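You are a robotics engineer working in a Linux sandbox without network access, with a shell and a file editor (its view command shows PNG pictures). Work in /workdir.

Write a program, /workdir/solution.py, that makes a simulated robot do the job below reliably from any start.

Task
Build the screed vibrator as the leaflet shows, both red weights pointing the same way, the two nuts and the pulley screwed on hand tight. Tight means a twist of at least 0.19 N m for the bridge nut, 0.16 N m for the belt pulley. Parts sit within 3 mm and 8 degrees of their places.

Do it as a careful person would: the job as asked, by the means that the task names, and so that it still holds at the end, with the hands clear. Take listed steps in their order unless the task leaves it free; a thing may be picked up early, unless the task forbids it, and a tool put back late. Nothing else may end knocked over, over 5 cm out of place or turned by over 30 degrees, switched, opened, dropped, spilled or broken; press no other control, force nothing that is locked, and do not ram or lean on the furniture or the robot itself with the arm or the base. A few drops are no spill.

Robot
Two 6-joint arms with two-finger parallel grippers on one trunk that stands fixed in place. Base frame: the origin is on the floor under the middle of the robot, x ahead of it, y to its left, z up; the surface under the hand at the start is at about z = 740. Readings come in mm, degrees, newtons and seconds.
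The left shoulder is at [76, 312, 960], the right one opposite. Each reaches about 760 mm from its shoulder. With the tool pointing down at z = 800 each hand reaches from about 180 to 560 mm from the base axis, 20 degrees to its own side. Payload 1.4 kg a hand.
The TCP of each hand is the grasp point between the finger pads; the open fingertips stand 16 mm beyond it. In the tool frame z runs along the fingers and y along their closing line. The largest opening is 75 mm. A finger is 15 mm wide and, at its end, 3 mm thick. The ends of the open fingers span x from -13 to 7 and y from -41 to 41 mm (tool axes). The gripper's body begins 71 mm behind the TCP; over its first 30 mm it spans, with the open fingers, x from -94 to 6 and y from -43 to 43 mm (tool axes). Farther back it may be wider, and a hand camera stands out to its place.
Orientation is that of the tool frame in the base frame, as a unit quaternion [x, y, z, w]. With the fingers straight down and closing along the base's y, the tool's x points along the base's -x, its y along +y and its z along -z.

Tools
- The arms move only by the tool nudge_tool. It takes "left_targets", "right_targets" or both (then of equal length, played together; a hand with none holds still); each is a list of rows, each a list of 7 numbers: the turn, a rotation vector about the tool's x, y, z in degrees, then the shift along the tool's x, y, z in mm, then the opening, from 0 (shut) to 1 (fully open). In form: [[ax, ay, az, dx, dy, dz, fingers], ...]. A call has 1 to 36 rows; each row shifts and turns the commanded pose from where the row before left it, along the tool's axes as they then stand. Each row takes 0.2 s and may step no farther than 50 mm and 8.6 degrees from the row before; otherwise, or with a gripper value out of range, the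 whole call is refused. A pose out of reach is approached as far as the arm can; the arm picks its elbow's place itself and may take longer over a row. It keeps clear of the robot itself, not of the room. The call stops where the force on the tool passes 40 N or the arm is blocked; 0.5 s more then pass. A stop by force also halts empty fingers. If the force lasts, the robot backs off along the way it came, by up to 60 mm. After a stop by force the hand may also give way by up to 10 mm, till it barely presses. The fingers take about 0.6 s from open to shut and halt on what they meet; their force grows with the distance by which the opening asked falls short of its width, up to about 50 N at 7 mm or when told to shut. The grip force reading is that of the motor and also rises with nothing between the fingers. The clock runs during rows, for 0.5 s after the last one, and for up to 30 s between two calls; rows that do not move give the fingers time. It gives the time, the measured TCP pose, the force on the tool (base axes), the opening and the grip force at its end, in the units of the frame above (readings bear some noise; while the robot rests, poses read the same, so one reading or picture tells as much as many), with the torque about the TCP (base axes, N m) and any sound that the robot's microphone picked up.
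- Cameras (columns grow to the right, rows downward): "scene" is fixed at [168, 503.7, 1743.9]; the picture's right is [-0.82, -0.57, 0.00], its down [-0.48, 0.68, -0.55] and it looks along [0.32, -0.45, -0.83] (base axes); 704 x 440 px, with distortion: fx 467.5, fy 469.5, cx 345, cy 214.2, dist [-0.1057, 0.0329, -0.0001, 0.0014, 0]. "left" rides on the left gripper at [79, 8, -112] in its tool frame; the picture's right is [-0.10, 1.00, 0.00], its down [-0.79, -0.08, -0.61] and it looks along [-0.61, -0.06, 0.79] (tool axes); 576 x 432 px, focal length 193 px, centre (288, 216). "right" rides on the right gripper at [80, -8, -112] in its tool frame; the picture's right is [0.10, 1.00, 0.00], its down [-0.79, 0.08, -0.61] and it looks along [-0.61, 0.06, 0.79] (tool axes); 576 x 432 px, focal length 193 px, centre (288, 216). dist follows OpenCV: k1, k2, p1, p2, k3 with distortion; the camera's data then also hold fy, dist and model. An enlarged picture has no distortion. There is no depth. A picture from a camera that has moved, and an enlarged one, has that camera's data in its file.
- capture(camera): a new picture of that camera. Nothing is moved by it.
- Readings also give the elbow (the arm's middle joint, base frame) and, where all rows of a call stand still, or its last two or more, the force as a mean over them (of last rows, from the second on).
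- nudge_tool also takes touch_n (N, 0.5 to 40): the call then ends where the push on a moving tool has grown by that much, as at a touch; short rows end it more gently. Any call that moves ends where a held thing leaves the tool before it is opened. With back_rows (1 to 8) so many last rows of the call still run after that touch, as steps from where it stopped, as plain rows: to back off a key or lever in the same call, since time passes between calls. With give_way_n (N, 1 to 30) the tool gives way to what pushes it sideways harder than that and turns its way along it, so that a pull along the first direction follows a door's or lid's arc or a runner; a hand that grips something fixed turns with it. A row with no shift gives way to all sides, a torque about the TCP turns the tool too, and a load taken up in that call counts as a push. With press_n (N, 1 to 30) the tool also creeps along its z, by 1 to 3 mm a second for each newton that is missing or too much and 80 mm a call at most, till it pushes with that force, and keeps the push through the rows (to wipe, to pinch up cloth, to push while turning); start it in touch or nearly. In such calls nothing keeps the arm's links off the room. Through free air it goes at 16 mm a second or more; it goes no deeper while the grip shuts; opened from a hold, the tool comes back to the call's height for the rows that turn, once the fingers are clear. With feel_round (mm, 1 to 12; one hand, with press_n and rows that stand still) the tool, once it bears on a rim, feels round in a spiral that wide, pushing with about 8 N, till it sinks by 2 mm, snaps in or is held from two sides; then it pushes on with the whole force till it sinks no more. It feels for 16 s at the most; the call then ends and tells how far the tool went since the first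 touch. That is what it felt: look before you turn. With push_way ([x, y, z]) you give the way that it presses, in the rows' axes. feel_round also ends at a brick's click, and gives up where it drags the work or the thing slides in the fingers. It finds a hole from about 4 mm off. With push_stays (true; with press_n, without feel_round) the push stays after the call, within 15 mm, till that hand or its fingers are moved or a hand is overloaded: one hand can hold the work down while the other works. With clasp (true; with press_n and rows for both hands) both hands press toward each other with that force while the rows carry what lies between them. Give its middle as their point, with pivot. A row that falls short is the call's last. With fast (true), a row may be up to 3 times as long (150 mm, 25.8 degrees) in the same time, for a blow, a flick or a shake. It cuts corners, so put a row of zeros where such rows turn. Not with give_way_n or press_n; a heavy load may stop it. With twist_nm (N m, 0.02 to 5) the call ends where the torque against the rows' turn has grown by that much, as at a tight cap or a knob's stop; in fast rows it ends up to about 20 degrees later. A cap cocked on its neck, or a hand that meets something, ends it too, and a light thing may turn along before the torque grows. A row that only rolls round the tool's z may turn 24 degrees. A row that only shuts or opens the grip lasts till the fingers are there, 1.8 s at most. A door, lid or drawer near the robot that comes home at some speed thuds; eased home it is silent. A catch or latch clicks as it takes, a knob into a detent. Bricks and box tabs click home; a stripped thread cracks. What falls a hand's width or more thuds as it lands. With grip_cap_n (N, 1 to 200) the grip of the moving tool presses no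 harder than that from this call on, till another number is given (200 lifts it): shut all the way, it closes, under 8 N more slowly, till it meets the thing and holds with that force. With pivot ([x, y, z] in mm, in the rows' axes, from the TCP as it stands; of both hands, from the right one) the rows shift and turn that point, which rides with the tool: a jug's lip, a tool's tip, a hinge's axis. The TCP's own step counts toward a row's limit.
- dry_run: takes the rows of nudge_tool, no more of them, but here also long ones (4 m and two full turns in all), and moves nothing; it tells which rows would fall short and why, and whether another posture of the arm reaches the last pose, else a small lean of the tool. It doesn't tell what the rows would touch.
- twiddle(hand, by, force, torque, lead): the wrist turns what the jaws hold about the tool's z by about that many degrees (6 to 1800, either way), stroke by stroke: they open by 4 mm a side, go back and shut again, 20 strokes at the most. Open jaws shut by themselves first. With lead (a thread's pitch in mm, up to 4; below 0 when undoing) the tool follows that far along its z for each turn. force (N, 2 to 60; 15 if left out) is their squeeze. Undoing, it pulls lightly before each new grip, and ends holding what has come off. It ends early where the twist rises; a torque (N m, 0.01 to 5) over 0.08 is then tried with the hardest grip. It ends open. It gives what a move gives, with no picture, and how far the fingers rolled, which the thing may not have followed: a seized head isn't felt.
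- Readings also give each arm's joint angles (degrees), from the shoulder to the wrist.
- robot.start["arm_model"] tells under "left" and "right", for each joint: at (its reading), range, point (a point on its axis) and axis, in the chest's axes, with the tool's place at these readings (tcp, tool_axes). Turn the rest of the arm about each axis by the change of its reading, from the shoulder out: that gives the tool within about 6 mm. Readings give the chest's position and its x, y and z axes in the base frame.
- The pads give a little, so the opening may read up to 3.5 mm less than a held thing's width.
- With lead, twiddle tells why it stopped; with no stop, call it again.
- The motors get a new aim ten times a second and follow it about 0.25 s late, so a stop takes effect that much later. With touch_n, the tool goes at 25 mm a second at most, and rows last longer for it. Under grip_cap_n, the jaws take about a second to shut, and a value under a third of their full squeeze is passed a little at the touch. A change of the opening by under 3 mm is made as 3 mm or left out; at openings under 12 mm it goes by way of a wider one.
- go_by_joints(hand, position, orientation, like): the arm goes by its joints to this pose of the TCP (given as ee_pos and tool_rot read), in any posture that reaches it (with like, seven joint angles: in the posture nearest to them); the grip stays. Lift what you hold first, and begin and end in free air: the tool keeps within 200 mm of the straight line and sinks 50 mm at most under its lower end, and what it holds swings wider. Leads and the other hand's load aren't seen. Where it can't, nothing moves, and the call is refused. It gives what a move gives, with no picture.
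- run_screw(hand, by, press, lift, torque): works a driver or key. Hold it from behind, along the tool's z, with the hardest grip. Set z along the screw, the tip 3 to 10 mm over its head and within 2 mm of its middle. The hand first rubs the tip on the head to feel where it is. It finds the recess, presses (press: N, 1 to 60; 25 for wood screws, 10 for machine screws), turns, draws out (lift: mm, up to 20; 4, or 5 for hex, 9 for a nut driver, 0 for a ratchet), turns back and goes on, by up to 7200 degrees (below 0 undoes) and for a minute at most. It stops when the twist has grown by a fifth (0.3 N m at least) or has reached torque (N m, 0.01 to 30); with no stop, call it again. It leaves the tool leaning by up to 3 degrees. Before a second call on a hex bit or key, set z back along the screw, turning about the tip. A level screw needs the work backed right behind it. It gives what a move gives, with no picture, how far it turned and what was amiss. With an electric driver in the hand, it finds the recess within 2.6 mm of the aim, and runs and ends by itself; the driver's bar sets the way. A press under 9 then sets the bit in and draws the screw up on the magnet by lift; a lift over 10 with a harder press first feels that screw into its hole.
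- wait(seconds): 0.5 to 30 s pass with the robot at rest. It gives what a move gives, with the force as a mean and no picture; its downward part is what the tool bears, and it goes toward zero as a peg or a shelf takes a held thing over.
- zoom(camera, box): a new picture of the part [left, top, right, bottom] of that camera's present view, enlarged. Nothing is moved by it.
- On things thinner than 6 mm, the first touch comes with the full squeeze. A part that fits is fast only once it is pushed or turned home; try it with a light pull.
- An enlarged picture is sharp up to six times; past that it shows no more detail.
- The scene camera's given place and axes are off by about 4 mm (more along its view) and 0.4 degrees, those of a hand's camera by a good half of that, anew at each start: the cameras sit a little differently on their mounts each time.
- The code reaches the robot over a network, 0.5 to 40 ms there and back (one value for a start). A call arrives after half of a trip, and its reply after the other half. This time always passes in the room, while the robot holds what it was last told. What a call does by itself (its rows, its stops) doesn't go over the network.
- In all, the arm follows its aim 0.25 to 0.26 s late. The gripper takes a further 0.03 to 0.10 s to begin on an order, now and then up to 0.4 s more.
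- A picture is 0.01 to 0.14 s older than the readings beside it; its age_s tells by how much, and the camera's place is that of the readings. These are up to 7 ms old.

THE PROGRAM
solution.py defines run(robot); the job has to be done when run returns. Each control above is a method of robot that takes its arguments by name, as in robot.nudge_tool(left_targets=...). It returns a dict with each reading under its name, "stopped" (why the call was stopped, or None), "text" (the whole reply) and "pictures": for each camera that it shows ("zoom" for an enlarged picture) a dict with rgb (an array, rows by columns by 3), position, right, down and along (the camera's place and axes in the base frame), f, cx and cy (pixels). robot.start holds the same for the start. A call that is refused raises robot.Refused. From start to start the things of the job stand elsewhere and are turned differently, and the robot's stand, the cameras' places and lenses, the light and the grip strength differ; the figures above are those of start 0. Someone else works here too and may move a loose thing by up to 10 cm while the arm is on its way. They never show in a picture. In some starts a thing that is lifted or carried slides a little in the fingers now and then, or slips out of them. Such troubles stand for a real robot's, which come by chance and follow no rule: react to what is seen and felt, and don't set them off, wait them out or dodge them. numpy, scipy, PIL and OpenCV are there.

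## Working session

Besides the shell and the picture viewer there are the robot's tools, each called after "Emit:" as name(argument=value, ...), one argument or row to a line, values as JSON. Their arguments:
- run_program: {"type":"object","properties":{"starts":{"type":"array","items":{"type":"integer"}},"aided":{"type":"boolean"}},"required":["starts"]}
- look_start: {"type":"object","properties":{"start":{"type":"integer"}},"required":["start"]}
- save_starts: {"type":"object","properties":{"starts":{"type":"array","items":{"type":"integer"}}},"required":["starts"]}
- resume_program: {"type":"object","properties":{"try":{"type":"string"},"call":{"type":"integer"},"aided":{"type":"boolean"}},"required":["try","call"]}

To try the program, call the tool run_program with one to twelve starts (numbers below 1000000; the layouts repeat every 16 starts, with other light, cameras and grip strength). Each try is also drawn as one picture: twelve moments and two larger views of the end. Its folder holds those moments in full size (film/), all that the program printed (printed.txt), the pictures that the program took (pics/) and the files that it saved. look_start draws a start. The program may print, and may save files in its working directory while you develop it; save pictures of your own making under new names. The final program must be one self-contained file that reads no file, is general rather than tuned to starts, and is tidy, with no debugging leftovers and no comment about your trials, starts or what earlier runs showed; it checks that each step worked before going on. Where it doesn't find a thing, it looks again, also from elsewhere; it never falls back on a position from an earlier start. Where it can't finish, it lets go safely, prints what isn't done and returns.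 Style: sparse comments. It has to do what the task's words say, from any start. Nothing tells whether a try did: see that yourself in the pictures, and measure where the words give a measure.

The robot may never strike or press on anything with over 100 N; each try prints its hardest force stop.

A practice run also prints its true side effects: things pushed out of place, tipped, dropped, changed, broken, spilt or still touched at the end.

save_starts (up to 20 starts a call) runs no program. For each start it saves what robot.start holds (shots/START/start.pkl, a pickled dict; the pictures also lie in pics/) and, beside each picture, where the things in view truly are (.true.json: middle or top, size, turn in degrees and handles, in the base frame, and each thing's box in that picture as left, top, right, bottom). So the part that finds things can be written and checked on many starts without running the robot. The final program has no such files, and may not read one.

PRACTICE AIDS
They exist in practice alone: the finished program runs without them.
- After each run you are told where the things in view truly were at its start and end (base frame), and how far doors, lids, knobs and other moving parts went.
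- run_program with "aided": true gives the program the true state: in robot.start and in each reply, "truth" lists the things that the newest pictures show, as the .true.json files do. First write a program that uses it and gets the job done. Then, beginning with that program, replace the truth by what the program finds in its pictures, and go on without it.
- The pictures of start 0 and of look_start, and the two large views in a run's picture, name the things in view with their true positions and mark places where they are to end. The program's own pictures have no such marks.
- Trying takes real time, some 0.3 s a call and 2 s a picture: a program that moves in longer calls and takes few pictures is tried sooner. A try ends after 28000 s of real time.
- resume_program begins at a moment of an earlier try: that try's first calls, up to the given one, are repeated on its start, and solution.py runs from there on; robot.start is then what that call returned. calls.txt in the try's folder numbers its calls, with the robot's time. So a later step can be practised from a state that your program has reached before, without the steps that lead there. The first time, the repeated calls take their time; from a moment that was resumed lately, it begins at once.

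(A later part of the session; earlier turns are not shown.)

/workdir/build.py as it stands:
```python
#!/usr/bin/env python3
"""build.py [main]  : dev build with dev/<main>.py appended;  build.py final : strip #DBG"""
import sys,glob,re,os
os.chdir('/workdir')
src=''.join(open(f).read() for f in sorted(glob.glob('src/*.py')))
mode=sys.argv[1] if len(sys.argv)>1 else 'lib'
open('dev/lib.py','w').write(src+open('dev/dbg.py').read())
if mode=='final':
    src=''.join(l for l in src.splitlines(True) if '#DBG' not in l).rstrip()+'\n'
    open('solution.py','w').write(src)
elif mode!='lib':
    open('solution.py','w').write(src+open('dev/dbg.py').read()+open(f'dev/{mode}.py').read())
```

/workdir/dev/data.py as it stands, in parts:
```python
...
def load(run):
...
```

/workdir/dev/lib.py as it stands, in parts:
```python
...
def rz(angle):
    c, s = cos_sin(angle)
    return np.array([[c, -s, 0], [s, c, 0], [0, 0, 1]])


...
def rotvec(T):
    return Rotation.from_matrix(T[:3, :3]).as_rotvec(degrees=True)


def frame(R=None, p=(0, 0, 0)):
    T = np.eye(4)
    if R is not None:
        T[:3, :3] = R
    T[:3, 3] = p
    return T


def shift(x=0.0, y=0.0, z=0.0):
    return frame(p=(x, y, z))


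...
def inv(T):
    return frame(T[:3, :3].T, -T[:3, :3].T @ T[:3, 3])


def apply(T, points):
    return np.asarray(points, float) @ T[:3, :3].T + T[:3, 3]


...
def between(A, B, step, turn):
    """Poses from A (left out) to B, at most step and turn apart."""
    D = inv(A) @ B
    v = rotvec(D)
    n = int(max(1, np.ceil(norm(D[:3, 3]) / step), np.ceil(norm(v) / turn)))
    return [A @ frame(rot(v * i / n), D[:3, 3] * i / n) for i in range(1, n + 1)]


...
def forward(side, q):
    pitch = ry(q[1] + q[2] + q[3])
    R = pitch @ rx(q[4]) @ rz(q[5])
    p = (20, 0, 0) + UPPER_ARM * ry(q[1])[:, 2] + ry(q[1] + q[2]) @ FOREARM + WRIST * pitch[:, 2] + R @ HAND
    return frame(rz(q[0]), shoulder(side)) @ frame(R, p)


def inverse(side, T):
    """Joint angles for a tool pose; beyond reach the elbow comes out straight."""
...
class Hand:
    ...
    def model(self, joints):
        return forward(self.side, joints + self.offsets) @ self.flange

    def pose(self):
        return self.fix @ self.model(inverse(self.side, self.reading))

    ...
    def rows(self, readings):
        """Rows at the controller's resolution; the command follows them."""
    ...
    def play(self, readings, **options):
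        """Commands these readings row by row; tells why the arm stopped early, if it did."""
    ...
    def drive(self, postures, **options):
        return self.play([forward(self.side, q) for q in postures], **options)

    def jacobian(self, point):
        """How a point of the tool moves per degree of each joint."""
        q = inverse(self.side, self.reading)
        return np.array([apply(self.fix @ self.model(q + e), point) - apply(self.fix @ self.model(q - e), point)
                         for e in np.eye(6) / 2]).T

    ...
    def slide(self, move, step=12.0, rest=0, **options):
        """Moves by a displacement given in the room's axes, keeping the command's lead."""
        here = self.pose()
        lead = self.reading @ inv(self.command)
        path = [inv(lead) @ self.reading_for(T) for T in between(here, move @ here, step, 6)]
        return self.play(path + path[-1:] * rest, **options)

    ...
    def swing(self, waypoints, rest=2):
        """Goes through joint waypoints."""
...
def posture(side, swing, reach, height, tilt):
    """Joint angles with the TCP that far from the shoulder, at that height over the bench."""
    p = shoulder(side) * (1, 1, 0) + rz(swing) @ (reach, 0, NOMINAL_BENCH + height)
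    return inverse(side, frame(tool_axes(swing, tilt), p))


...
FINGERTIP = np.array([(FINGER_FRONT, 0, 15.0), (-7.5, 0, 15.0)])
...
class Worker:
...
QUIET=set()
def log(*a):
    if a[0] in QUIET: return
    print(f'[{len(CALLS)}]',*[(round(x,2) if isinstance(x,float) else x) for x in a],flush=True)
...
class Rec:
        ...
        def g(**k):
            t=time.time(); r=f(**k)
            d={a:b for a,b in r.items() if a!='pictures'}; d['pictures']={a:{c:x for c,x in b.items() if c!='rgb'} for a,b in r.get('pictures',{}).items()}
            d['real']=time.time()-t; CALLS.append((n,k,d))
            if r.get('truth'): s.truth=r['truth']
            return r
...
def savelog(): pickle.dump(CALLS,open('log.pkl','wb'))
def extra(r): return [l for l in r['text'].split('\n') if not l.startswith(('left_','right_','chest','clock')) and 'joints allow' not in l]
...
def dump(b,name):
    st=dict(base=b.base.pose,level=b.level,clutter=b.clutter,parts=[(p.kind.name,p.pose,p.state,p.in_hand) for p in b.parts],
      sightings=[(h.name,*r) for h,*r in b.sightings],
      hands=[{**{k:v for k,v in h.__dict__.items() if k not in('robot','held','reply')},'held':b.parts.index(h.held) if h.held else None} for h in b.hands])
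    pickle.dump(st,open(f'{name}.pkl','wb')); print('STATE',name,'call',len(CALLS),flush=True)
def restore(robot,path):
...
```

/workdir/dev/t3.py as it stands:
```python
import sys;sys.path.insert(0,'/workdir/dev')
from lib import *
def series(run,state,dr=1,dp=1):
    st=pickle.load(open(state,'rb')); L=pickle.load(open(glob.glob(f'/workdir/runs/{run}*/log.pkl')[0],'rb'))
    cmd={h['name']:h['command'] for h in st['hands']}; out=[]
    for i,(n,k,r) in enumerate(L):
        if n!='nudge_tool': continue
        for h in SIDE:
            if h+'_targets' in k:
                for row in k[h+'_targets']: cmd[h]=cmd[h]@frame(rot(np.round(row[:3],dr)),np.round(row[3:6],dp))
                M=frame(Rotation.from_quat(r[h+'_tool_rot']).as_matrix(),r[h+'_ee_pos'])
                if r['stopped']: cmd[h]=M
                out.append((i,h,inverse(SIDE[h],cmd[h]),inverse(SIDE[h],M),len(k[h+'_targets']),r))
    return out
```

```bash
cd /workdir; sed -i 's/def series(run,state,dr=1/def series(run,state,dr=2/' dev/t3.py; cat > /tmp/a.py <<'E'
import sys;sys.path.insert(0,'/workdir/dev')
from t3 import *
def jac(q):
    T=forward(1,q); J=[]
    for e in np.eye(6)*.01:
        D=forward(1,q+e); J.append(np.r_[(D[:3,3]-T[:3,3])/1000,np.radians(rotvec(D@inv(T)))]/np.radians(.01))
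    return np.array(J)
S=series('016','/workdir/runs/013_start0/s1.pkl')
n=len(S)-156
for s in S[n+52:n+52+40]+S[n+104:n+104+30]:
    r=s[5]; tau=jac(s[3])@np.r_[r['left_ft_force'],r['left_torque']]
    print(s[0],r['clock'],'cmd',s[2][1:4],'q',np.array(r['left_joint angles'])[[1,3,4]],'lead',(s[2]-s[3])[1:4],'tau',tau[:5])
E
python3 /tmp/a.py
```

```text
193 281.0 cmd [50.55 65.88 41.06] q [51.3 65.9 41.5] lead [-0.67 -0.04 -0.41] tau [-0.18  0.11 -0.68 -0.75  0.04]
194 281.7 cmd [50.57 65.94 41.08] q [51.3 65.9 41.5] lead [-0.65  0.01 -0.37] tau [ 0.05 -0.13 -0.95 -0.91  0.01]
195 282.4 cmd [50.55 66.08 41.05] q [51.1 66.3 41.2] lead [-0.58 -0.21 -0.24] tau [-0.03  0.17 -0.38 -0.47 -0.01]
196 283.1 cmd [50.55 66.15 41.08] q [51.  66.7 41. ] lead [-0.43 -0.51  0.03] tau [ 0.22 -0.09 -0.73 -0.69 -0.07]
197 283.9 cmd [50.55 66.26 41.08] q [50.7 67.4 40.7] lead [-0.12 -1.1   0.4 ] tau [ 0.02 -0.06 -0.94 -0.9  -0.  ]
198 284.6 cmd [50.55 66.37 41.07] q [50.7 66.9 41.2] lead [-0.12 -0.62 -0.13] tau [-0.29  0.82  1.02  0.63  0.13]
199 285.3 cmd [50.56 66.44 41.09] q [50.7 66.9 41.2] lead [-0.16 -0.4  -0.21] tau [-0.1   0.57  0.   -0.27  0.06]
200 286.0 cmd [50.55 66.58 41.06] q [50.7 67.2 41. ] lead [-0.17 -0.55 -0.07] tau [-0.24 -0.05 -0.87 -0.83  0.08]
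201 286.7 cmd [50.55 66.69 41.05] q [50.7 67.4 40.9] lead [-0.18 -0.65  0.13] tau [-0.03 -0.4  -0.98 -0.77  0.04]
202 287.4 cmd [50.55 66.76 41.08] q [50.8 67.  41.5] lead [-0.27 -0.05 -0.58] tau [-0.45  1.42  1.9   1.25  0.12]
203 288.2 cmd [50.54 66.88 41.07] q [50.7 67.  41.5] lead [-0.22 -0.02 -0.46] tau [-0.05  0.33  0.25  0.09  0.  ]
204 288.9 cmd [50.56 66.94 41.09] q [50.7 67.4 41.3] lead [-0.09 -0.54 -0.12] tau [-0.46 -0.2  -0.78 -0.69  0.15]
205 289.6 cmd [50.55 67.07 41.07] q [50.7 67.4 41.3] lead [-0.08 -0.46 -0.11] tau [ 0.03  0.24 -0.02 -0.12  0.  ]
206 290.3 cmd [50.55 67.18 41.06] q [50.7 67.6 41.1] lead [-0.19 -0.3  -0.21] tau [ 0.23 -0.09 -0.82 -0.77 -0.04]
207 291.0 cmd [50.56 67.25 41.07] q [50.7 67.6 41.1] lead [-0.17 -0.26 -0.17] tau [ 0.21  0.31 -0.25 -0.42 -0.09]
208 291.7 cmd [50.54 67.37 41.08] q [50.7 68.2 40.7] lead [-0.06 -0.98  0.42] tau [-0.09 -0.02 -0.62 -0.61  0.05]
209 292.5 cmd [50.54 67.48 41.07] q [50.7 68.2 41. ] lead [-0.12 -0.68 -0.07] tau [ 0.38  1.    0.66  0.18 -0.08]
210 293.2 cmd [50.55 67.57 41.07] q [50.6 68.2 41. ] lead [ 0.   -0.73  0.05] tau [ 0.14 -0.46 -2.49 -2.24 -0.  ]
211 293.9 cmd [50.54 67.69 41.06] q [50.7 68.  41.4] lead [-0.11 -0.32 -0.33] tau [ 0.49 -0.36 -1.34 -1.16 -0.17]
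212 294.6 cmd [50.56 67.75 41.08] q [50.7 68.1 41.3] lead [-0.08 -0.33 -0.21] tau [-0.09 -0.39 -0.66 -0.46  0.06]
213 295.3 cmd [50.56 67.86 41.07] q [50.7 68.1 41.3] lead [-0.17 -0.05 -0.4 ] tau [-0.36 -0.09 -0.46 -0.42  0.11]
214 296.0 cmd [50.54 67.98 41.07] q [50.7 68.7 40.9] lead [-0.14 -0.65  0.16] tau [-0.3  -0.05 -0.74 -0.72  0.12]
215 296.8 cmd [50.56 67.86 41.07] q [50.7 68.7 40.9] lead [-0.16 -0.73  0.15] tau [-0.1  -0.53 -1.13 -0.85  0.07]
216 297.5 cmd [50.56 67.75 41.08] q [50.7 68.6 40.9] lead [-0.16 -0.83  0.16] tau [ 0.35  0.19  0.17  0.08 -0.07]
217 298.2 cmd [50.54 67.69 41.06] q [50.7 68.  41.2] lead [-0.24 -0.15 -0.33] tau [-0.15  1.03  1.19  0.68  0.07]
218 298.9 cmd [50.55 67.56 41.07] q [50.7 68.  41.2] lead [-0.09 -0.54 -0.05] tau [ 0.11  0.44  0.67  0.45 -0.  ]
219 299.6 cmd [50.54 67.48 41.07] q [50.7 67.6 41.5] lead [-0.1  -0.26 -0.26] tau [-0.07  0.53  0.93  0.68  0.05]
220 300.3 cmd [50.54 67.37 41.08] q [50.8 67.  41.8] lead [-0.28  0.4  -0.74] tau [ 0.05  0.59  1.01  0.73 -0.04]
221 301.1 cmd [50.55 67.26 41.08] q [50.8 67.  41.6] lead [-0.23  0.21 -0.47] tau [-0.08 -0.09 -0.43 -0.37  0.05]
222 301.8 cmd [50.55 67.18 41.06] q [50.8 67.  41.6] lead [-0.33  0.3  -0.67] tau [-0.02  0.71  1.27  0.94  0.03]
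223 302.5 cmd [50.55 67.07 41.07] q [50.8 66.9 41.7] lead [-0.29  0.28 -0.69] tau [ 0.4   1.05  1.12  0.62 -0.14]
224 303.2 cmd [50.54 66.98 41.07] q [50.8 66.9 41.7] lead [-0.3   0.2  -0.69] tau [-0.09  1.36  1.46  0.79  0.04]
225 303.9 cmd [50.55 66.87 41.07] q [50.7 67.7 40.7] lead [-0.18 -0.66  0.2 ] tau [-0.23 -0.03 -0.81 -0.8   0.06]
226 304.6 cmd [50.55 66.75 41.08] q [50.7 67.6 40.7] lead [-0.16 -0.82  0.25] tau [-0.18  0.19  0.12  0.02  0.12]
227 305.4 cmd [50.53 66.69 41.06] q [50.7 67.5 40.9] lead [-0.18 -0.77  0.11] tau [ 0.26  0.51  0.73  0.49 -0.09]
228 306.1 cmd [50.55 66.57 41.06] q [50.7 66.9 41.2] lead [-0.16 -0.35 -0.15] tau [ 0.19  0.78  0.96  0.57 -0.1 ]
229 306.8 cmd [50.57 66.44 41.09] q [50.7 66.5 41.5] lead [-0.1  -0.2  -0.21] tau [-0.25  0.84  1.19  0.78  0.06]
230 307.5 cmd [50.55 66.37 41.07] q [50.7 66.4 41.6] lead [-0.07 -0.23 -0.31] tau [ 0.22  0.74  1.13  0.77 -0.03]
231 308.2 cmd [50.55 66.26 41.08] q [50.8 65.9 41.9] lead [-0.15  0.13 -0.59] tau [ 0.43  0.95  1.33  0.89 -0.15]
232 309.1 cmd [50.53 66.19 41.06] q [50.8 65.9 41.7] lead [-0.26  0.35 -0.65] tau [-0.3  -0.84 -3.05 -2.69  0.04]
245 318.4 cmd [50.56 64.95 41.19] q [50.8 65.4 41.1] lead [-0.23 -0.42  0.  ] tau [-0.2   0.38 -0.24 -0.45  0.06]
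246 319.2 cmd [50.56 64.94 41.3 ] q [50.7 65.9 40.9] lead [-0.08 -1.1   0.48] tau [-0.15 -0.18 -0.92 -0.83  0.06]
247 319.9 cmd [50.56 64.95 41.38] q [50.7 65.9 40.9] lead [-0.08 -1.1   0.58] tau [-0.16 -0.18 -0.82 -0.76  0.04]
248 320.6 cmd [50.57 64.93 41.49] q [50.8 65.4 41.7] lead [-0.23 -0.3  -0.41] tau [-0.49  0.82  0.51  0.11  0.19]
249 321.3 cmd [50.54 64.97 41.57] q [50.8 65.4 41.7] lead [-0.26 -0.27 -0.32] tau [ 0.12  0.95  0.88  0.44 -0.06]
250 322.0 cmd [50.54 64.97 41.68] q [50.7 65.5 41.6] lead [-0.26 -0.3  -0.18] tau [-0.29 -0.48 -1.06 -0.84  0.05]
251 322.8 cmd [50.56 64.95 41.78] q [50.8 65.4 41.7] lead [-0.14 -0.56  0.13] tau [-0.17  0.65  1.3   0.99  0.12]
252 323.5 cmd [50.55 64.97 41.87] q [50.8 65.4 41.7] lead [-0.15 -0.55  0.22] tau [ 0.1   0.82  0.49  0.1  -0.  ]
253 324.2 cmd [50.55 64.96 41.98] q [50.8 65.7 41.6] lead [-0.18 -0.78  0.36] tau [ 0.08  2.11  3.15  2.15 -0.03]
254 324.9 cmd [50.55 64.95 42.09] q [50.8 65.7 41.8] lead [-0.2  -0.74  0.21] tau [ 0.03  0.08  0.02 -0.03 -0.05]
255 325.6 cmd [50.57 64.93 42.19] q [50.7 65.7 41.8] lead [-0.17 -0.76  0.32] tau [ 0.02  0.09 -0.17 -0.24 -0.01]
256 326.3 cmd [50.57 64.92 42.3 ] q [50.7 65.7 41.8] lead [-0.17 -0.77  0.43] tau [-0.2   0.84  0.42 -0.01  0.03]
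257 327.1 cmd [50.56 64.94 42.39] q [50.7 65.7 41.8] lead [-0.18 -0.74  0.5 ] tau [-0.08  0.95  0.84  0.37  0.01]
258 327.8 cmd [50.54 64.98 42.47] q [50.9 64.8 43.1] lead [-0.39  0.23 -0.66] tau [-0.35  0.92  1.35  0.93  0.14]
259 328.5 cmd [50.55 64.97 42.57] q [50.9 64.8 43.1] lead [-0.33  0.21 -0.6 ] tau [-0.04 -0.49 -0.81 -0.59 -0.  ]
260 329.2 cmd [50.55 64.96 42.68] q [50.9 64.8 43.1] lead [-0.34  0.19 -0.47] tau [-0.05 -0.15 -0.47 -0.43  0.05]
261 329.9 cmd [50.56 64.94 42.79] q [50.8 65.  43. ] lead [-0.17 -0.17 -0.18] tau [-0.06 -1.13 -3.37 -2.94  0.  ]
262 330.6 cmd [50.55 64.96 42.88] q [50.8 65.5 42.9] lead [-0.21 -0.6   0.11] tau [-0.35 -0.38 -1.17 -1.    0.09]
263 331.4 cmd [50.56 64.95 42.98] q [50.8 65.5 42.9] lead [-0.3  -0.45  0.05] tau [-0.34  0.05 -0.67 -0.72  0.09]
264 332.1 cmd [50.56 64.94 43.08] q [50.8 65.8 43. ] lead [-0.28 -0.75  0.02] tau [0.23 2.43 4.26 3.11 0.01]
265 332.8 cmd [50.56 64.93 43.19] q [50.7 65.7 43. ] lead [-0.16 -0.78  0.18] tau [ 0.3   0.55  0.38  0.13 -0.1 ]
266 333.5 cmd [50.56 64.93 43.3 ] q [50.7 65.7 43. ] lead [-0.18 -0.74  0.27] tau [-0.14  0.51  0.35  0.09  0.05]
267 334.2 cmd [50.56 64.93 43.19] q [50.7 65.7 43. ] lead [-0.18 -0.73  0.16] tau [ 0.18  0.78  0.66  0.29 -0.05]
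268 335.0 cmd [50.56 64.94 43.08] q [50.7 65.5 43.1] lead [-0.04 -0.73  0.13] tau [ 0.21 -0.67 -2.57 -2.29 -0.03]
269 335.8 cmd [50.56 64.95 42.98] q [50.7 65.5 43.1] lead [-0.1  -0.64 -0.1 ] tau [-0.08  0.45  0.32  0.11  0.04]
270 336.5 cmd [50.55 64.96 42.88] q [50.8 65.5 43.1] lead [-0.14 -0.62 -0.19] tau [-0.18  1.3   1.26  0.65  0.07]
271 337.2 cmd [50.56 64.94 42.79] q [50.8 65.4 43.2] lead [-0.22 -0.39 -0.43] tau [-0.1   2.09  3.72  2.75  0.08]
272 337.9 cmd [50.55 64.96 42.68] q [50.7 65.5 42.6] lead [-0.05 -0.61  0.15] tau [-0.07 -0.23 -1.47 -1.38  0.03]
273 338.6 cmd [50.55 64.97 42.57] q [50.8 65.4 42.6] lead [-0.27 -0.31 -0.13] tau [-0.44  1.23  1.89  1.33  0.14]
274 339.3 cmd [50.54 64.98 42.47] q [50.7 65.5 42.6] lead [-0.32 -0.16 -0.38] tau [-0.13 -0.03 -0.23 -0.23  0.07]
```

```bash
cd /workdir; cat > dev/m5.py <<'E'
def run(robot):
    robot=Rec(robot); QUIET.update(['cal','base','yellow','fingers','orient','aim','held','trim'])
    try:
        b=restore(robot,'/workdir/runs/013_start0/s1.pkl'); w=Worker(b); h=b.hands[0]; g=b.hands[1]
        h.slide(shift(z=30))
        def show(name,R,n='left'):
            Q=np.array([r[n+'_joint angles'] for r in R])[:,[0,1,3,4,5]]
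            print(name,' | '.join(''.join(f'{x*10:.0f} ' if abs(x)>.15 else '.' for x in np.diff(Q[:,j])) for j in range(5)))
        show('zero',[robot.nudge_tool(left_targets=[[0,0,0,0,0,0,0]]) for i in range(16)])
        show('wait',[robot.wait(seconds=.5) for i in range(16)])
        show('zero5',[robot.nudge_tool(left_targets=[[0,0,0,0,0,0,0]]*5) for i in range(16)])
        show('y.1',[robot.nudge_tool(left_targets=[[0,0,0,0,.1*(-1)**i,0,0]]) for i in range(16)])
        show('y2',[robot.nudge_tool(left_targets=[[0,0,0,0,2*(-1)**i,0,0]]) for i in range(16)])
        show('y2r',[robot.nudge_tool(left_targets=[[0,0,0,0,2*(-1)**i,0,0]]+[[0]*7]*4) for i in range(16)])
        show('roll',[robot.nudge_tool(left_targets=[[0,0,(-1)**i,0,0,0,0]]) for i in range(16)])
        show('z.5',[robot.nudge_tool(left_targets=[[0,0,0,0,0,-.5,0]]) for i in range(30)])
        show('R zero',[robot.nudge_tool(right_targets=[[0,0,0,0,0,0,1]]) for i in range(16)],'right')
        show('R y.1',[robot.nudge_tool(right_targets=[[0,0,0,0,.1*(-1)**i,0,1]]) for i in range(16)],'right')
        show('R z.5',[robot.nudge_tool(right_targets=[[0,0,0,0,0,.5,1]]) for i in range(30)],'right')
    finally: savelog()
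E
python3 build.py m5
```

```text
(no output)
```

Emit:
resume_program(
  try="013_start0",
  call=90,
)

```text
start 0: the program ran to its end; ended at 284 s after 205 calls; force stops 0; side effects: wj bearing1 is still touched; picture: runs/017_start0/film.png
truly, at the start (base frame, mm): sealed bearing middle [527.0, 433.0, 746.0], turned -153.0 degrees; vibrator shaft middle [502.0, 280.0, 791.0], turned -90.0 degrees; eccentric weight middle [395.0, 4.0, 749.0], turned -145.0 degrees; brass spacer middle [337.0, 166.0, 746.0], turned -17.0 degrees; eccentric weight middle [433.0, -167.0, 749.0], turned 69.0 degrees; sealed bearing middle [712.0, 381.0, 746.0], turned 69.0 degrees; bearing bridge middle [572.0, -321.0, 747.0], turned 118.0 degrees; bridge nut middle [421.0, 115.0, 746.0], turned 77.0 degrees; bridge nut middle [514.0, 329.0, 746.0], turned 152.0 degrees; belt pulley middle [401.0, -424.0, 750.0], turned -50.0 degrees
truly, at the end (base frame, mm): sealed bearing middle [515.0, 52.0, 815.0], turned 168.0 degrees; vibrator shaft middle [502.0, 280.0, 791.0], turned -90.0 degrees; eccentric weight middle [395.0, 4.0, 749.0], turned -145.0 degrees; brass spacer middle [337.0, 166.0, 746.0], turned -17.0 degrees; eccentric weight middle [433.0, -167.0, 749.0], turned 69.0 degrees; sealed bearing middle [712.0, 381.0, 746.0], turned 69.0 degrees; bearing bridge middle [572.0, -321.0, 747.0], turned 118.0 degrees; bridge nut middle [421.0, 115.0, 746.0], turned 77.0 degrees; bridge nut middle [514.0, 329.0, 746.0], turned 152.0 degrees; belt pulley middle [401.0, -424.0, 750.0], turned -50.0 degrees; shaft block middle [600.0, 250.0, 755.0], turned -90.0 degrees; leaflet middle [847.0, 6.0, 873.0], turned -92.0 degrees
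zero ............... | ............... | ............... | ............... | ...............
wait ............... | ............... | ............... | ............... | ...............
zero5 ............... | ............... | ............... | ............... | ...............
y.1 ............... | ............... | ............... | 2 .............. | ...............
y2 ......2 -2 2 -2 .-2 2 -2 2  | ............... | ......-2 ........ | ............... | ...............
y2r ..2 -2 2 ......-2 ..2  | ............... | ............... | ............... | ...............
roll .......2 -2 ...... | ............... | -6 4 .2 ..4 ..-4 -5 4 ... | 4 -4 .-2 3 -2 -3 ..3 4 -4 ... | ...............
z.5 .........-2 ................... | .......-2 .....-3 .......-2 .-2 .-2 ..-2  | .......2 .....4 ..............2  | ..2 .....2 .....2 ...2 .......... | .............................
R zero ............... | ............... | ............... | ............... | ...............
R y.1 ............... | ............... | ............... | ............... | ...............
R z.5 ............2 ..............2 . | ............................. | .3 ..4 ..3 .3 .....4 ...3 ..4 .4 ...3  | ....-3 -2 .-2 .-3 .-2 -2 ..-3 ...-4 ..-3 -2 -2 ...-2  | .............................
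```

```bash
cd /workdir; cat > dev/m5.py <<'E'
def run(robot):
    robot=Rec(robot)
    try:
        def show(name,rows,n='left',N=12):
            R=[robot.nudge_tool(**{n+'_targets':rows(( -1)**i)}) for i in range(N)]
            Q=np.array([r[n+'_joint angles'] for r in R])[:,[0,1,3,4,5,6]]
            P=np.array([r[n+'_ee_pos'] for r in R])
            print(name,'|'.join(''.join(f'{x*10:.0f} ' if abs(x)>.15 else '.' for x in np.diff(Q[:,j])) for j in (1,2,3,4,5)),P[::2].std(0),round((R[-1]['clock']-R[0]['clock'])/(N-1),2))
        robot.nudge_tool(left_targets=[[0,0,0,-5,0,-14,0]]*2)
        for a in (.01,.1,1):
            for ax in range(3):
                show(f'r{ax} {a}',lambda s:[[*(np.eye(3)[ax]*a*s).tolist(),0,0,0,0]])
        show('roll+zero',lambda s:[[0,0,s,0,0,0,0]]+[[0]*7]*3)
        show('roll+y',lambda s:[[0,0,s,0,0,0,0],[0,0,0,0,.5,0,0],[0,0,0,0,-.5,0,0]])
        show('x5',lambda s:[[0,0,0,5*s,0,0,0]])
        show('x10',lambda s:[[0,0,0,10*s,0,0,0]])
        show('z10',lambda s:[[0,0,0,0,0,-10*s,0]])
        show('y10',lambda s:[[0,0,0,0,10*s,0,0]])
        show('R roll',lambda s:[[0,0,s,0,0,0,1]],'right')
        show('R pitch',lambda s:[[0,.1*s,0,0,0,0,1]],'right')
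    finally: savelog()
E
python3 build.py m5
```

```text
(no output)
```

Emit:
resume_program(
  try="013_start0",
  call=90,
)

```text
start 0: the program ran to its end; ended at 266 s after 205 calls; force stops 0; side effects: wj bearing1 is still touched; picture: runs/018_start0/film.png
truly, at the start (base frame, mm): sealed bearing middle [527.0, 433.0, 746.0], turned -153.0 degrees; vibrator shaft middle [502.0, 280.0, 791.0], turned -90.0 degrees; eccentric weight middle [395.0, 4.0, 749.0], turned -145.0 degrees; brass spacer middle [337.0, 166.0, 746.0], turned -17.0 degrees; eccentric weight middle [433.0, -167.0, 749.0], turned 69.0 degrees; sealed bearing middle [712.0, 381.0, 746.0], turned 69.0 degrees; bearing bridge middle [572.0, -321.0, 747.0], turned 118.0 degrees; bridge nut middle [421.0, 115.0, 746.0], turned 77.0 degrees; bridge nut middle [514.0, 329.0, 746.0], turned 152.0 degrees; belt pulley middle [401.0, -424.0, 750.0], turned -50.0 degrees
truly, at the end (base frame, mm): sealed bearing middle [521.0, 53.0, 806.0], turned 169.0 degrees; vibrator shaft middle [502.0, 280.0, 791.0], turned -90.0 degrees; eccentric weight middle [395.0, 4.0, 749.0], turned -145.0 degrees; brass spacer middle [337.0, 166.0, 746.0], turned -17.0 degrees; eccentric weight middle [433.0, -167.0, 749.0], turned 69.0 degrees; sealed bearing middle [712.0, 381.0, 746.0], turned 69.0 degrees; bearing bridge middle [572.0, -321.0, 747.0], turned 118.0 degrees; bridge nut middle [421.0, 115.0, 746.0], turned 77.0 degrees; bridge nut middle [514.0, 329.0, 746.0], turned 152.0 degrees; belt pulley middle [401.0, -424.0, 750.0], turned -50.0 degrees; shaft block middle [600.0, 250.0, 755.0], turned -90.0 degrees; leaflet middle [847.0, 6.0, 873.0], turned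 -92.0 degrees
r0 0.01 ...........|...........|...........|...........|........... [0.14 0.19 0.21] 0.72
r1 0.01 ...........|.......-2 ...|...........|...........|........... [0.22 0.55 0.65] 0.72
r2 0.01 ...........|...........|...........|...........|........... [0.21 0.25 0.08] 0.72
r0 0.1 ...........|...........|...........|...........|........... [0.05 0.11 0.1 ] 0.72
r1 0.1 ...........|....3 ......|....-2 ......|...........|........... [0.17 0.52 0.4 ] 0.72
r2 0.1 ...........|..........-2 |...........|...........|........... [0.18 0.04 0.26] 0.72
r0 1 ...........|2 2 ...3 .3 -2 .-5 |.-2 ...-3 2 -5 3 .6 |8 -9 7 -7 8 -8 9 -10 8 -4 5 |3 -3 ...-2 2 -3 2 .2  [0.14 0.6  0.64] 0.73
r1 1 ...3 -2 2 .3 -2 3 -2 |11 -8 13 -18 19 -19 11 -12 12 -12 11 |-10 9 -14 18 -18 18 -13 13 -13 15 -14 |...........|........... [0.65 0.76 0.75] 0.72
r2 1 ...........|.2 .-3 3 -2 3 .2 -2 2 |-2 ...-2 3 -4 2 -2 2 -4 |....-2 ...-2 2 .|4 -7 6 -5 4 -3 4 -5 5 -3 3  [0.53 0.42 0.85] 0.75
roll+zero ...........|..3 .-8 4 .....|5 .-6 .8 -5 ...-2 2 |...........|4 -4 5 -4 4 -5 4 -4 5 -4 4  [0.56 0.33 0.87] 1.32
roll+y ...........|.2 ....-6 ...2 |.-2 3 .-2 .7 -2 ...|...........|4 -6 4 -4 5 -5 4 -3 4 -4 4  [0.4  0.53 0.93] 1.12
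x5 .-3 ..3 -2 ...-2 .|-16 18 -18 13 -16 17 -19 20 -19 22 -19 |7 -8 8 -7 10 -10 10 -9 9 -11 9 |...........|........... [0.89 0.55 1.01] 0.72
x10 7 -6 7 -6 7 -6 5 -6 5 -6 4 |-43 41 -41 39 -42 43 -40 40 -39 42 -40 |19 -17 17 -17 19 -20 18 -17 17 -18 18 |...........|........... [0.43 0.39 0.46] 0.73
z10 5 -3 4 -2 3 -5 5 -4 3 -6 4 |-6 4 -3 .-2 5 -5 4 -4 8 -3 |-3 4 -6 6 -5 4 -4 4 -4 2 -4 |...........|........... [0.49 0.47 0.22] 0.72
y10 3 ..........|-4 5 -8 4 -7 7 ...2 -5 |..3 -2 4 -4 ...-2 3 |2 -2 2 -2 2 -2 2 -2 2 -2 2 |7 -7 7 -8 8 -7 8 -8 7 -7 7  [0.54 0.62 1.21] 0.74
R roll ...........|...........|...........|...........|-5 2 -3 3 -3 5 -4 4 -3 4 -4  [0.28 0.12 0.29] 0.73
R pitch ...........|...........|...........|...........|........... [0.29 0.27 0.07] 0.72
```

```bash
cd /workdir; cat > dev/m5.py <<'E'
def run(robot):
    robot=Rec(robot)
    try:
        b=restore(robot,'/workdir/runs/013_start0/s1.pkl'); w=Worker(b); h=b.hands[0]; g=b.hands[1]
        def show(name,rows,n='left',N=14,**k):
            R=[robot.nudge_tool(**{n+'_targets':rows(( -1)**i)},**k) for i in range(N)]
            Q=np.array([r[n+'_joint angles'] for r in R])[:,[0,1,3,4,5,6]]
            P=np.array([r[n+'_ee_pos'] for r in R])
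            print(name,'|'.join(''.join(f'{x*10:.0f} ' if abs(x)>.15 else '.' for x in np.diff(Q[:,j])) for j in (1,2,3)),P[::2].std(0),R[-1][n+'_gripper_force'])
        robot.nudge_tool(left_targets=[[0,0,0,-5,0,-14,0]]*2)
        for tag,q in (('A',posture(-1,-60,510,120,22)),('B',posture(-1,-60,350,120,22)),('C',posture(-1,-60,580,120,35))):
            g.swing([q])
            for f in (1,0):
                robot.nudge_tool(right_targets=[[0,0,0,0,0,0,f]]*3)
                show(f'R{tag}{f} roll',lambda s:[[0,0,s,0,0,0,f]],'right')
                show(f'R{tag}{f} y10',lambda s:[[0,0,0,0,10*s,0,f]],'right')
        show('L roll',lambda s:[[0,0,s,0,0,0,0]])
        show('L roll cap20',lambda s:[[0,0,s,0,0,0,0]],grip_cap_n=20)
        show('L y10 cap20',lambda s:[[0,0,0,0,10*s,0,0]],grip_cap_n=20)
    finally: savelog()
E
python3 build.py m5
```

```text
(no output)
```

Emit:
resume_program(
  try="013_start0",
  call=90,
)

```text
start 0: the program ran to its end; ended at 273 s after 220 calls; force stops 0; side effects: wj bearing1 is still touched; picture: runs/019_start0/film.png
truly, at the start (base frame, mm): sealed bearing middle [527.0, 433.0, 746.0], turned -153.0 degrees; vibrator shaft middle [502.0, 280.0, 791.0], turned -90.0 degrees; eccentric weight middle [395.0, 4.0, 749.0], turned -145.0 degrees; brass spacer middle [337.0, 166.0, 746.0], turned -17.0 degrees; eccentric weight middle [433.0, -167.0, 749.0], turned 69.0 degrees; sealed bearing middle [712.0, 381.0, 746.0], turned 69.0 degrees; bearing bridge middle [572.0, -321.0, 747.0], turned 118.0 degrees; bridge nut middle [421.0, 115.0, 746.0], turned 77.0 degrees; bridge nut middle [514.0, 329.0, 746.0], turned 152.0 degrees; belt pulley middle [401.0, -424.0, 750.0], turned -50.0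 degrees
truly, at the end (base frame, mm): sealed bearing middle [520.0, 55.0, 804.0], turned 169.0 degrees; vibrator shaft middle [502.0, 280.0, 791.0], turned -90.0 degrees; eccentric weight middle [395.0, 4.0, 749.0], turned -145.0 degrees; brass spacer middle [337.0, 166.0, 746.0], turned -17.0 degrees; eccentric weight middle [433.0, -167.0, 749.0], turned 69.0 degrees; sealed bearing middle [712.0, 381.0, 746.0], turned 69.0 degrees; bearing bridge middle [572.0, -321.0, 747.0], turned 118.0 degrees; bridge nut middle [421.0, 115.0, 746.0], turned 77.0 degrees; bridge nut middle [514.0, 329.0, 746.0], turned 152.0 degrees; belt pulley middle [401.0, -424.0, 750.0], turned -50.0 degrees; shaft block middle [600.0, 250.0, 755.0], turned -90.0 degrees; leaflet middle [847.0, 6.0, 873.0], turned -92.0 degrees
RA1 roll .............|...3 .........|.-2 ........... [0.28 0.27 0.72] 0.0
RA1 y10 .............|...-4 2 ..-2 ...5 -2 |...........-2 . [0.69 0.93 0.6 ] 0.0
RA0 roll .............|3 2 -4 .........3 |-3 .3 .........-3  [0.28 0.35 0.68] 38.5
RA0 y10 .............|.2 ..........-2 |............. [0.68 0.52 0.28] 38.7
RB1 roll .............|.............|.....2 .-2 ..... [0.24 0.65 0.25] 0.0
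RB1 y10 .............|.............|............. [0.73 0.41 0.12] 0.0
RB0 roll .............|.............|............. [0.16 0.1  0.05] 38.6
RB0 y10 .............|.....2 .......|............. [0.29 0.31 0.4 ] 38.8
RC1 roll ..........2 ..|.5 .....-2 ..-7 7 .|-2 -4 ......-2 .7 -6 . [0.52 0.3  1.11] 0.0
RC1 y10 .............|-2 -4 -2 .-2 ..4 ...2 .|2 2 ........... [0.43 0.64 0.89] 0.0
RC0 roll ...2 .........|-4 .3 ....2 -4 ....|2 .-4 2 ...-3 4 .... [0.64 0.51 0.96] 38.4
RC0 y10 .............|-2 ..2 3 ...-2 .-2 ..|............. [0.71 0.66 0.9 ] 38.5
L roll .............|-2 -3 .3 .-2 ...-2 -3 ..|5 2 -4 -2 3 .-4 .3 .3 -4 . [0.5  0.63 0.83] 49.7
L roll cap20 .3 -2 ..........|.-5 2 4 5 ...3 -4 .-2 3 |.5 -2 -2 -5 ..2 -3 4 ..-5  [0.71 0.76 1.24] 22.0
L y10 cap20 .............|-12 6 -8 7 -3 .-3 4 .4 -2 .-3 |7 -4 4 -3 2 .2 -3 .-3 2 .. [0.62 0.91 1.41] 21.9
```

```bash
cd /workdir; cat > dev/m5.py <<'E'
def run(robot):
    robot=Rec(robot)
    try:
        b=restore(robot,'/workdir/runs/013_start0/s1.pkl'); g=b.hands[1]; out=[]
        g.jaws=0
        for reach,tilt in ((420,22),(330,35)):
            q=posture(-1,-30,reach,60,tilt); g.swing([posture(-1,-30,reach,160,tilt),q])
            T=g.pose(); tip=apply(T,FINGERTIP)[:,2].min()-b.level
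            g.slide(shift(z=-tip-8),8,rest=2); q0=inverse(-1,g.reading); J=g.jacobian(FINGERTIP[0])
            K=np.radians([80,80,80,20,10,10.])
            for F in [(0,0,-5),(0,0,-10),(0,0,-15)]+[(4*np.cos(a),4*np.sin(a),-15) for a in np.radians(np.arange(0,361,45))]+[(0,0,-15),(0,0,-8)]:
                dq=(J.T@F)/np.radians(1)/1000/K
                qa=inverse(-1,g.command); g.drive([qa+(q0+dq-qa)*f for f in (.34,.67,1,1,1,1)])
                qm=inverse(-1,g.reading); out.append((F,inverse(-1,g.command),qm,g.force,g.torque))
                print(np.array(F).round(),'lead',inverse(-1,g.command)-qm,'F',g.force,'tip',(apply(g.pose(),FINGERTIP[0])-apply(g.model(q0),FINGERTIP[0])).round(1))
            g.swing([q])
        pickle.dump(out,open('o.pkl','wb'))
    finally: savelog()
E
python3 build.py m5
```

```text
(no output)
```

Emit:
resume_program(
  try="013_start0",
  call=90,
)

```text
start 0: the program ran to its end; ended at 160 s after 34 calls; force stops 0; side effects: wj bearing1 is still touched; picture: runs/020_start0/film.png
truly, at the start (base frame, mm): sealed bearing middle [527.0, 433.0, 746.0], turned -153.0 degrees; vibrator shaft middle [502.0, 280.0, 791.0], turned -90.0 degrees; eccentric weight middle [395.0, 4.0, 749.0], turned -145.0 degrees; brass spacer middle [337.0, 166.0, 746.0], turned -17.0 degrees; eccentric weight middle [433.0, -167.0, 749.0], turned 69.0 degrees; sealed bearing middle [712.0, 381.0, 746.0], turned 69.0 degrees; bearing bridge middle [572.0, -321.0, 747.0], turned 118.0 degrees; bridge nut middle [421.0, 115.0, 746.0], turned 77.0 degrees; bridge nut middle [514.0, 329.0, 746.0], turned 152.0 degrees; belt pulley middle [401.0, -424.0, 750.0], turned -50.0 degrees
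truly, at the end (base frame, mm): sealed bearing middle [520.0, 49.0, 774.0], turned 168.0 degrees; vibrator shaft middle [502.0, 280.0, 791.0], turned -90.0 degrees; eccentric weight middle [395.0, 4.0, 749.0], turned -145.0 degrees; brass spacer middle [337.0, 166.0, 746.0], turned -17.0 degrees; eccentric weight middle [433.0, -167.0, 749.0], turned 69.0 degrees; sealed bearing middle [712.0, 381.0, 746.0], turned 69.0 degrees; bearing bridge middle [572.0, -321.0, 747.0], turned 118.0 degrees; bridge nut middle [421.0, 115.0, 746.0], turned 77.0 degrees; bridge nut middle [514.0, 329.0, 746.0], turned 152.0 degrees; belt pulley middle [401.0, -424.0, 750.0], turned -50.0 degrees; shaft block middle [600.0, 250.0, 755.0], turned -90.0 degrees; leaflet middle [847.0, 6.0, 873.0], turned -92.0 degrees
 [-0.2  1.4 -1.7]
[  3.   3. -15.] lead [ 1.03  3.81  1.87  1.12 -3.97  1.15] F [ 0.6 -3.1 14.4] tip [-0.6  1.8 -2. ]
[  0.   4. -15.] lead [ 0.99  4.35  2.47  3.62 -3.47  0.96] F [-2.3 -2.2 14.4] tip [-1.7  1.8 -2.7]
[ -3.   3. -15.] lead [ 0.35  4.73  2.68  5.33 -1.2   0.34] F [ 0.6 -2.4 17.7] tip [-3.1  0.8 -3.2]
[ -4.   0. -15.] lead [-0.24  4.46  3.13  4.22  1.56 -0.49] F [ 0.9  1.4 15.1] tip [-4.6 -2.3 -2.8]
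[ -3.  -3. -15.] lead [-0.85  4.14  2.36  2.69  3.03 -1.01] F [ 0.   3.2 14.1] tip [-3.7 -3.6 -2.1]
[ -0.  -4. -15.] lead [-0.85  3.42  2.03 -0.14  2.43 -0.93] F [-0.7  2.8 13.4] tip [-2.6 -3.4 -1.7]
[  3.  -3. -15.] lead [-0.16  3.28  1.22 -1.13  0.3  -0.09] F [-3.1  2.3 12.9] tip [-1.6 -2.3 -1.6]
[  4.  -0. -15.] lead [ 0.34  3.31  1.43 -1.04 -2.54  0.58] F [-4.3  1.7 12.9] tip [-0.2  1.4 -1.7]
[  0   0 -15] lead [-0.06  3.79  2.47  1.5  -0.57  0.07] F [-0.5  0.2 13.9] tip [-1.6 -0.3 -2.2]
[ 0  0 -8] lead [-0.06  2.04  1.42  0.64 -0.51 -0.07] F [-0.9  0.2  9.3] tip [-1.  -0.5 -0.7]
[ 0  0 -5] lead [ 0.04  1.25  0.62  1.29 -0.02  0.03] F [-1.   0.8  7.8] tip [-0.6  0.1  0.4]
[  0   0 -10] lead [-0.26  2.22  1.31  2.69 -0.71 -0.07] F [-1.6 -1.1 10.6] tip [-1.2  0.2 -0.3]
[  0   0 -15] lead [-0.06  3.2   1.76  4.52 -0.62  0.08] F [-2.2  1.  17.8] tip [-2.2 -0.2 -1.1]
[  4.   0. -15.] lead [ 0.32  2.75  0.76  1.9  -2.36  0.59] F [-4.9  0.6 13.7] tip [-0.7  1.3 -0.4]
[  3.   3. -15.] lead [ 0.74  3.14  1.39  3.78 -4.13  1.05] F [-4.9 -1.5 16.8] tip [-1.3  2.  -0.9]
[  0.   4. -15.] lead [ 0.61  3.52  2.2   6.17 -4.04  0.86] F [-3.  -1.6 17.5] tip [-2.6  1.6 -1.6]
[26] stopped right out of reach
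[ -3.   3. -15.] lead [0. 0. 0. 0. 0. 0.] F [-2.7 -0.5 18.1] tip [-3.4  1.2 -2. ]
[27] stopped right out of reach
[ -4.   0. -15.] lead [0. 0. 0. 0. 0. 0.] F [-1.7 -1.7 18.1] tip [-3.4  1.2 -2. ]
[28] stopped right out of reach
[ -3.  -3. -15.] lead [0. 0. 0. 0. 0. 0.] F [-1.7 -1.5 16.5] tip [-3.4  1.2 -2. ]
[29] stopped right out of reach
[ -0.  -4. -15.] lead [0. 0. 0. 0. 0. 0.] F [-3.  -0.8 17.5] tip [-3.4  1.2 -2. ]
[30] stopped right out of reach
[  3.  -3. -15.] lead [0. 0. 0. 0. 0. 0.] F [-1.6 -0.6 17.1] tip [-3.4  1.2 -2. ]
[31] stopped right out of reach
[  4.  -0. -15.] lead [0. 0. 0. 0. 0. 0.] F [-1.6 -1.7 17.4] tip [-3.4  1.2 -2. ]
[32] stopped right out of reach
[  0   0 -15] lead [0. 0. 0. 0. 0. 0.] F [-1.2 -0.8 17.6] tip [-3.4  1.2 -2. ]
[33] stopped right out of reach
[ 0  0 -8] lead [0. 0. 0. 0. 0. 0.] F [-1.8 -0.8 17.7] tip [-3.4  1.2 -2. ]
```

```bash
cd /workdir; cat > /tmp/a.py <<'E'
import sys;sys.path.insert(0,'/workdir/dev')
from lib import *
def jac(q):
    T=forward(-1,q); J=[]
    for e in np.eye(6)*.01:
        D=forward(-1,q+e); J.append(np.r_[(D[:3,3]-T[:3,3])/1000,np.radians(rotvec(D@inv(T)))]/np.radians(.01))
    return np.array(J)
O=pickle.load(open('runs/020_start0/o.pkl','rb'))[:19]
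E=np.radians([c-m for F,c,m,f,t in O]); Tq=np.array([-jac(m)@np.r_[f,t] for F,c,m,f,t in O])
for j in range(6):
    p=np.polyfit(E[:,j],Tq[:,j],1); print(j+1,p,np.corrcoef(E[:,j],Tq[:,j])[0,1])
# from force only at the tip
Tq=np.array([-jac(m)@np.r_[f,np.cross(forward(-1,m)[:3,:3]@FINGERTIP[0]/1000,f)] for F,c,m,f,t in O])
for j in range(6):
    p=np.polyfit(E[:,j],Tq[:,j],1); print(j+1,p,np.corrcoef(E[:,j],Tq[:,j])[0,1])
for F,c,m,f,t in O: print(c,t)
L=pickle.load(open('runs/020_start0/log.pkl','rb')); print(extra(L[25][2]), L[25][2]['stopped'])
E
python3 /tmp/a.py
```

```text
1 [70.51  0.1 ] 0.9083191473249747
2 [75.35  0.23] 0.9526535683974438
3 [73.28  0.11] 0.8322966312681378
4 [11.92  0.02] 0.832788726536936
5 [8.8  0.01] 0.9543524971952143
6 [8.   0.02] 0.8821641229266733
1 [70.    0.11] 0.9014322336576902
2 [75.61  0.33] 0.9468469585215303
3 [73.89  0.2 ] 0.818909564844289
4 [13.03  0.1 ] 0.8166129741270681
5 [8.23 0.  ] 0.9303335412473303
6 [7.44 0.01] 0.9068699444634977
[-30.03  39.32 108.42  12.56  -0.17   0.14] [0.02 0.02 0.02]
[-30.02  40.7  109.21  13.1   -0.2    0.15] [ 0.07  0.06 -0.01]
[-30.03  42.08 110.01  13.64  -0.24   0.16] [ 0.09  0.13 -0.01]
[-29.42  41.54 108.96  11.1   -2.4    0.79] [0.06 0.11 0.05]
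[-28.9   41.92 109.74  12.91  -4.29   1.27] [ 0.01  0.23 -0.04]
[-29.03  42.42 110.65  15.15  -3.79   1.11] [-0.03  0.16 -0.01]
[-29.75  42.71 111.2   16.49  -1.22   0.39] [ 0.    0.07 -0.02]
[-30.64  42.64 111.06  16.14   1.93  -0.48] [0.13 0.04 0.02]
[-31.17  42.24 110.31  14.31   3.81  -0.97] [0.12 0.02 0.01]
[-31.02  41.75 109.39  12.09   3.32  -0.79] [0.08 0.06 0.01]
[-30.3   41.47 108.84  10.73   0.75  -0.07] [ 0.09  0.07 -0.02]
[-29.42  41.54 108.97  11.09  -2.41   0.79] [-0.03  0.14  0.01]
[-30.03  42.09 110.02  13.61  -0.24   0.15] [0.09 0.14 0.04]
[-30.03  40.15 108.89  12.89  -0.19   0.15] [-0.07  0.08  0.01]
[-29.83  21.39 146.53 -20.05  -0.02   0.07] [ 0.06  0.14 -0.05]
[-29.83  22.48 147.26 -18.71  -0.07   0.07] [0.12 0.15 0.03]
[-29.83  23.58 148.   -17.39  -0.11   0.06] [ 0.09  0.22 -0.01]
[-29.35  23.01 146.86 -19.75  -2.28   0.69] [0.02 0.09 0.08]
[-28.93  23.41 147.69 -18.06  -4.16   1.18] [0.07 0.19 0.  ]
["right hand out of reach, approached as far as the arm can: row 3 (row 3: the arm would meet the robot's body; short by 5.0 mm and 1.0 degrees)"] None
```

```bash
cd /workdir; cat > dev/m5.py <<'E'
def run(robot):
    robot=Rec(robot)
    try:
        b=restore(robot,'/workdir/runs/013_start0/s1.pkl'); h=b.hands[0]
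        C=shift(z=16)@h.command; A=frame(rz(-28),h.reading[:3,3])
        def pos(): return apply(inv(A),h.reading[:3,3])
        for up,step,more,st2 in ((20,7,5,5),(20,7,5,1),(12,12,4,4),(30,15,8,8),(20,4,5,2.5),(20,20,5,5)):
            P=[];Q=[]
            for i in range(14):
                h.play(between(h.command,shift(z=up)@C,20,6)+between(shift(z=up)@C,C,step+.01,6)); P.append(pos())
                h.play(between(h.command,shift(z=-more)@C,st2+.01,6)); Q.append(pos())
            P,Q=np.array(P),np.array(Q)
            print(up,step,more,st2,'A',P.mean(0),P.std(0),'B-A',(Q-P).mean(0),(Q-P).std(0),'B',Q.std(0))
    finally: savelog()
E
python3 build.py m5
```

```text
(no output)
```

Emit:
resume_program(
  try="013_start0",
  call=90,
)

```text
start 0: the program ran to its end; ended at 297 s after 168 calls; force stops 0; side effects: wj bearing1 is still touched; picture: runs/021_start0/film.png
truly, at the start (base frame, mm): sealed bearing middle [527.0, 433.0, 746.0], turned -153.0 degrees; vibrator shaft middle [502.0, 280.0, 791.0], turned -90.0 degrees; eccentric weight middle [395.0, 4.0, 749.0], turned -145.0 degrees; brass spacer middle [337.0, 166.0, 746.0], turned -17.0 degrees; eccentric weight middle [433.0, -167.0, 749.0], turned 69.0 degrees; sealed bearing middle [712.0, 381.0, 746.0], turned 69.0 degrees; bearing bridge middle [572.0, -321.0, 747.0], turned 118.0 degrees; bridge nut middle [421.0, 115.0, 746.0], turned 77.0 degrees; bridge nut middle [514.0, 329.0, 746.0], turned 152.0 degrees; belt pulley middle [401.0, -424.0, 750.0], turned -50.0 degrees
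truly, at the end (base frame, mm): sealed bearing middle [519.0, 50.0, 788.0], turned 169.0 degrees; vibrator shaft middle [502.0, 280.0, 791.0], turned -90.0 degrees; eccentric weight middle [395.0, 4.0, 749.0], turned -145.0 degrees; brass spacer middle [337.0, 166.0, 746.0], turned -17.0 degrees; eccentric weight middle [433.0, -167.0, 749.0], turned 69.0 degrees; sealed bearing middle [712.0, 381.0, 746.0], turned 69.0 degrees; bearing bridge middle [572.0, -321.0, 747.0], turned 118.0 degrees; bridge nut middle [421.0, 115.0, 746.0], turned 77.0 degrees; bridge nut middle [514.0, 329.0, 746.0], turned 152.0 degrees; belt pulley middle [401.0, -424.0, 750.0], turned -50.0 degrees; shaft block middle [600.0, 250.0, 755.0], turned -90.0 degrees; leaflet middle [847.0, 6.0, 873.0], turned -92.0 degrees
20 7 5 5 A [ 2.53  0.37 21.67] [0.87 0.71 0.93] B-A [-0.77 -0.04 -5.89] [0.77 0.47 1.49] B [0.53 0.62 0.69]
20 7 5 1 A [ 2.19  0.5  21.69] [0.76 0.51 0.85] B-A [-0.66  0.18 -5.39] [0.67 0.54 1.03] B [0.5  0.32 0.57]
12 12 4 4 A [ 1.37  0.37 18.22] [0.85 0.62 1.08] B-A [ 0.65  0.09 -1.26] [0.61 0.81 1.  ] B [0.63 0.44 0.51]
30 15 8 8 A [ 3.61  0.26 23.73] [0.92 0.64 0.58] B-A [ -2.25   0.29 -11.26] [0.69 0.37 0.56] B [0.55 0.42 0.66]
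20 4 5 2.5 A [ 2.    0.6  21.21] [0.42 0.56 0.79] B-A [-0.25 -0.27 -5.  ] [0.58 0.65 1.15] B [0.4  0.4  0.55]
20 20 5 5 A [ 3.16  0.3  21.08] [1.24 0.67 1.41] B-A [-1.29  0.02 -4.81] [0.93 0.7  1.44] B [0.71 0.52 0.92]
```

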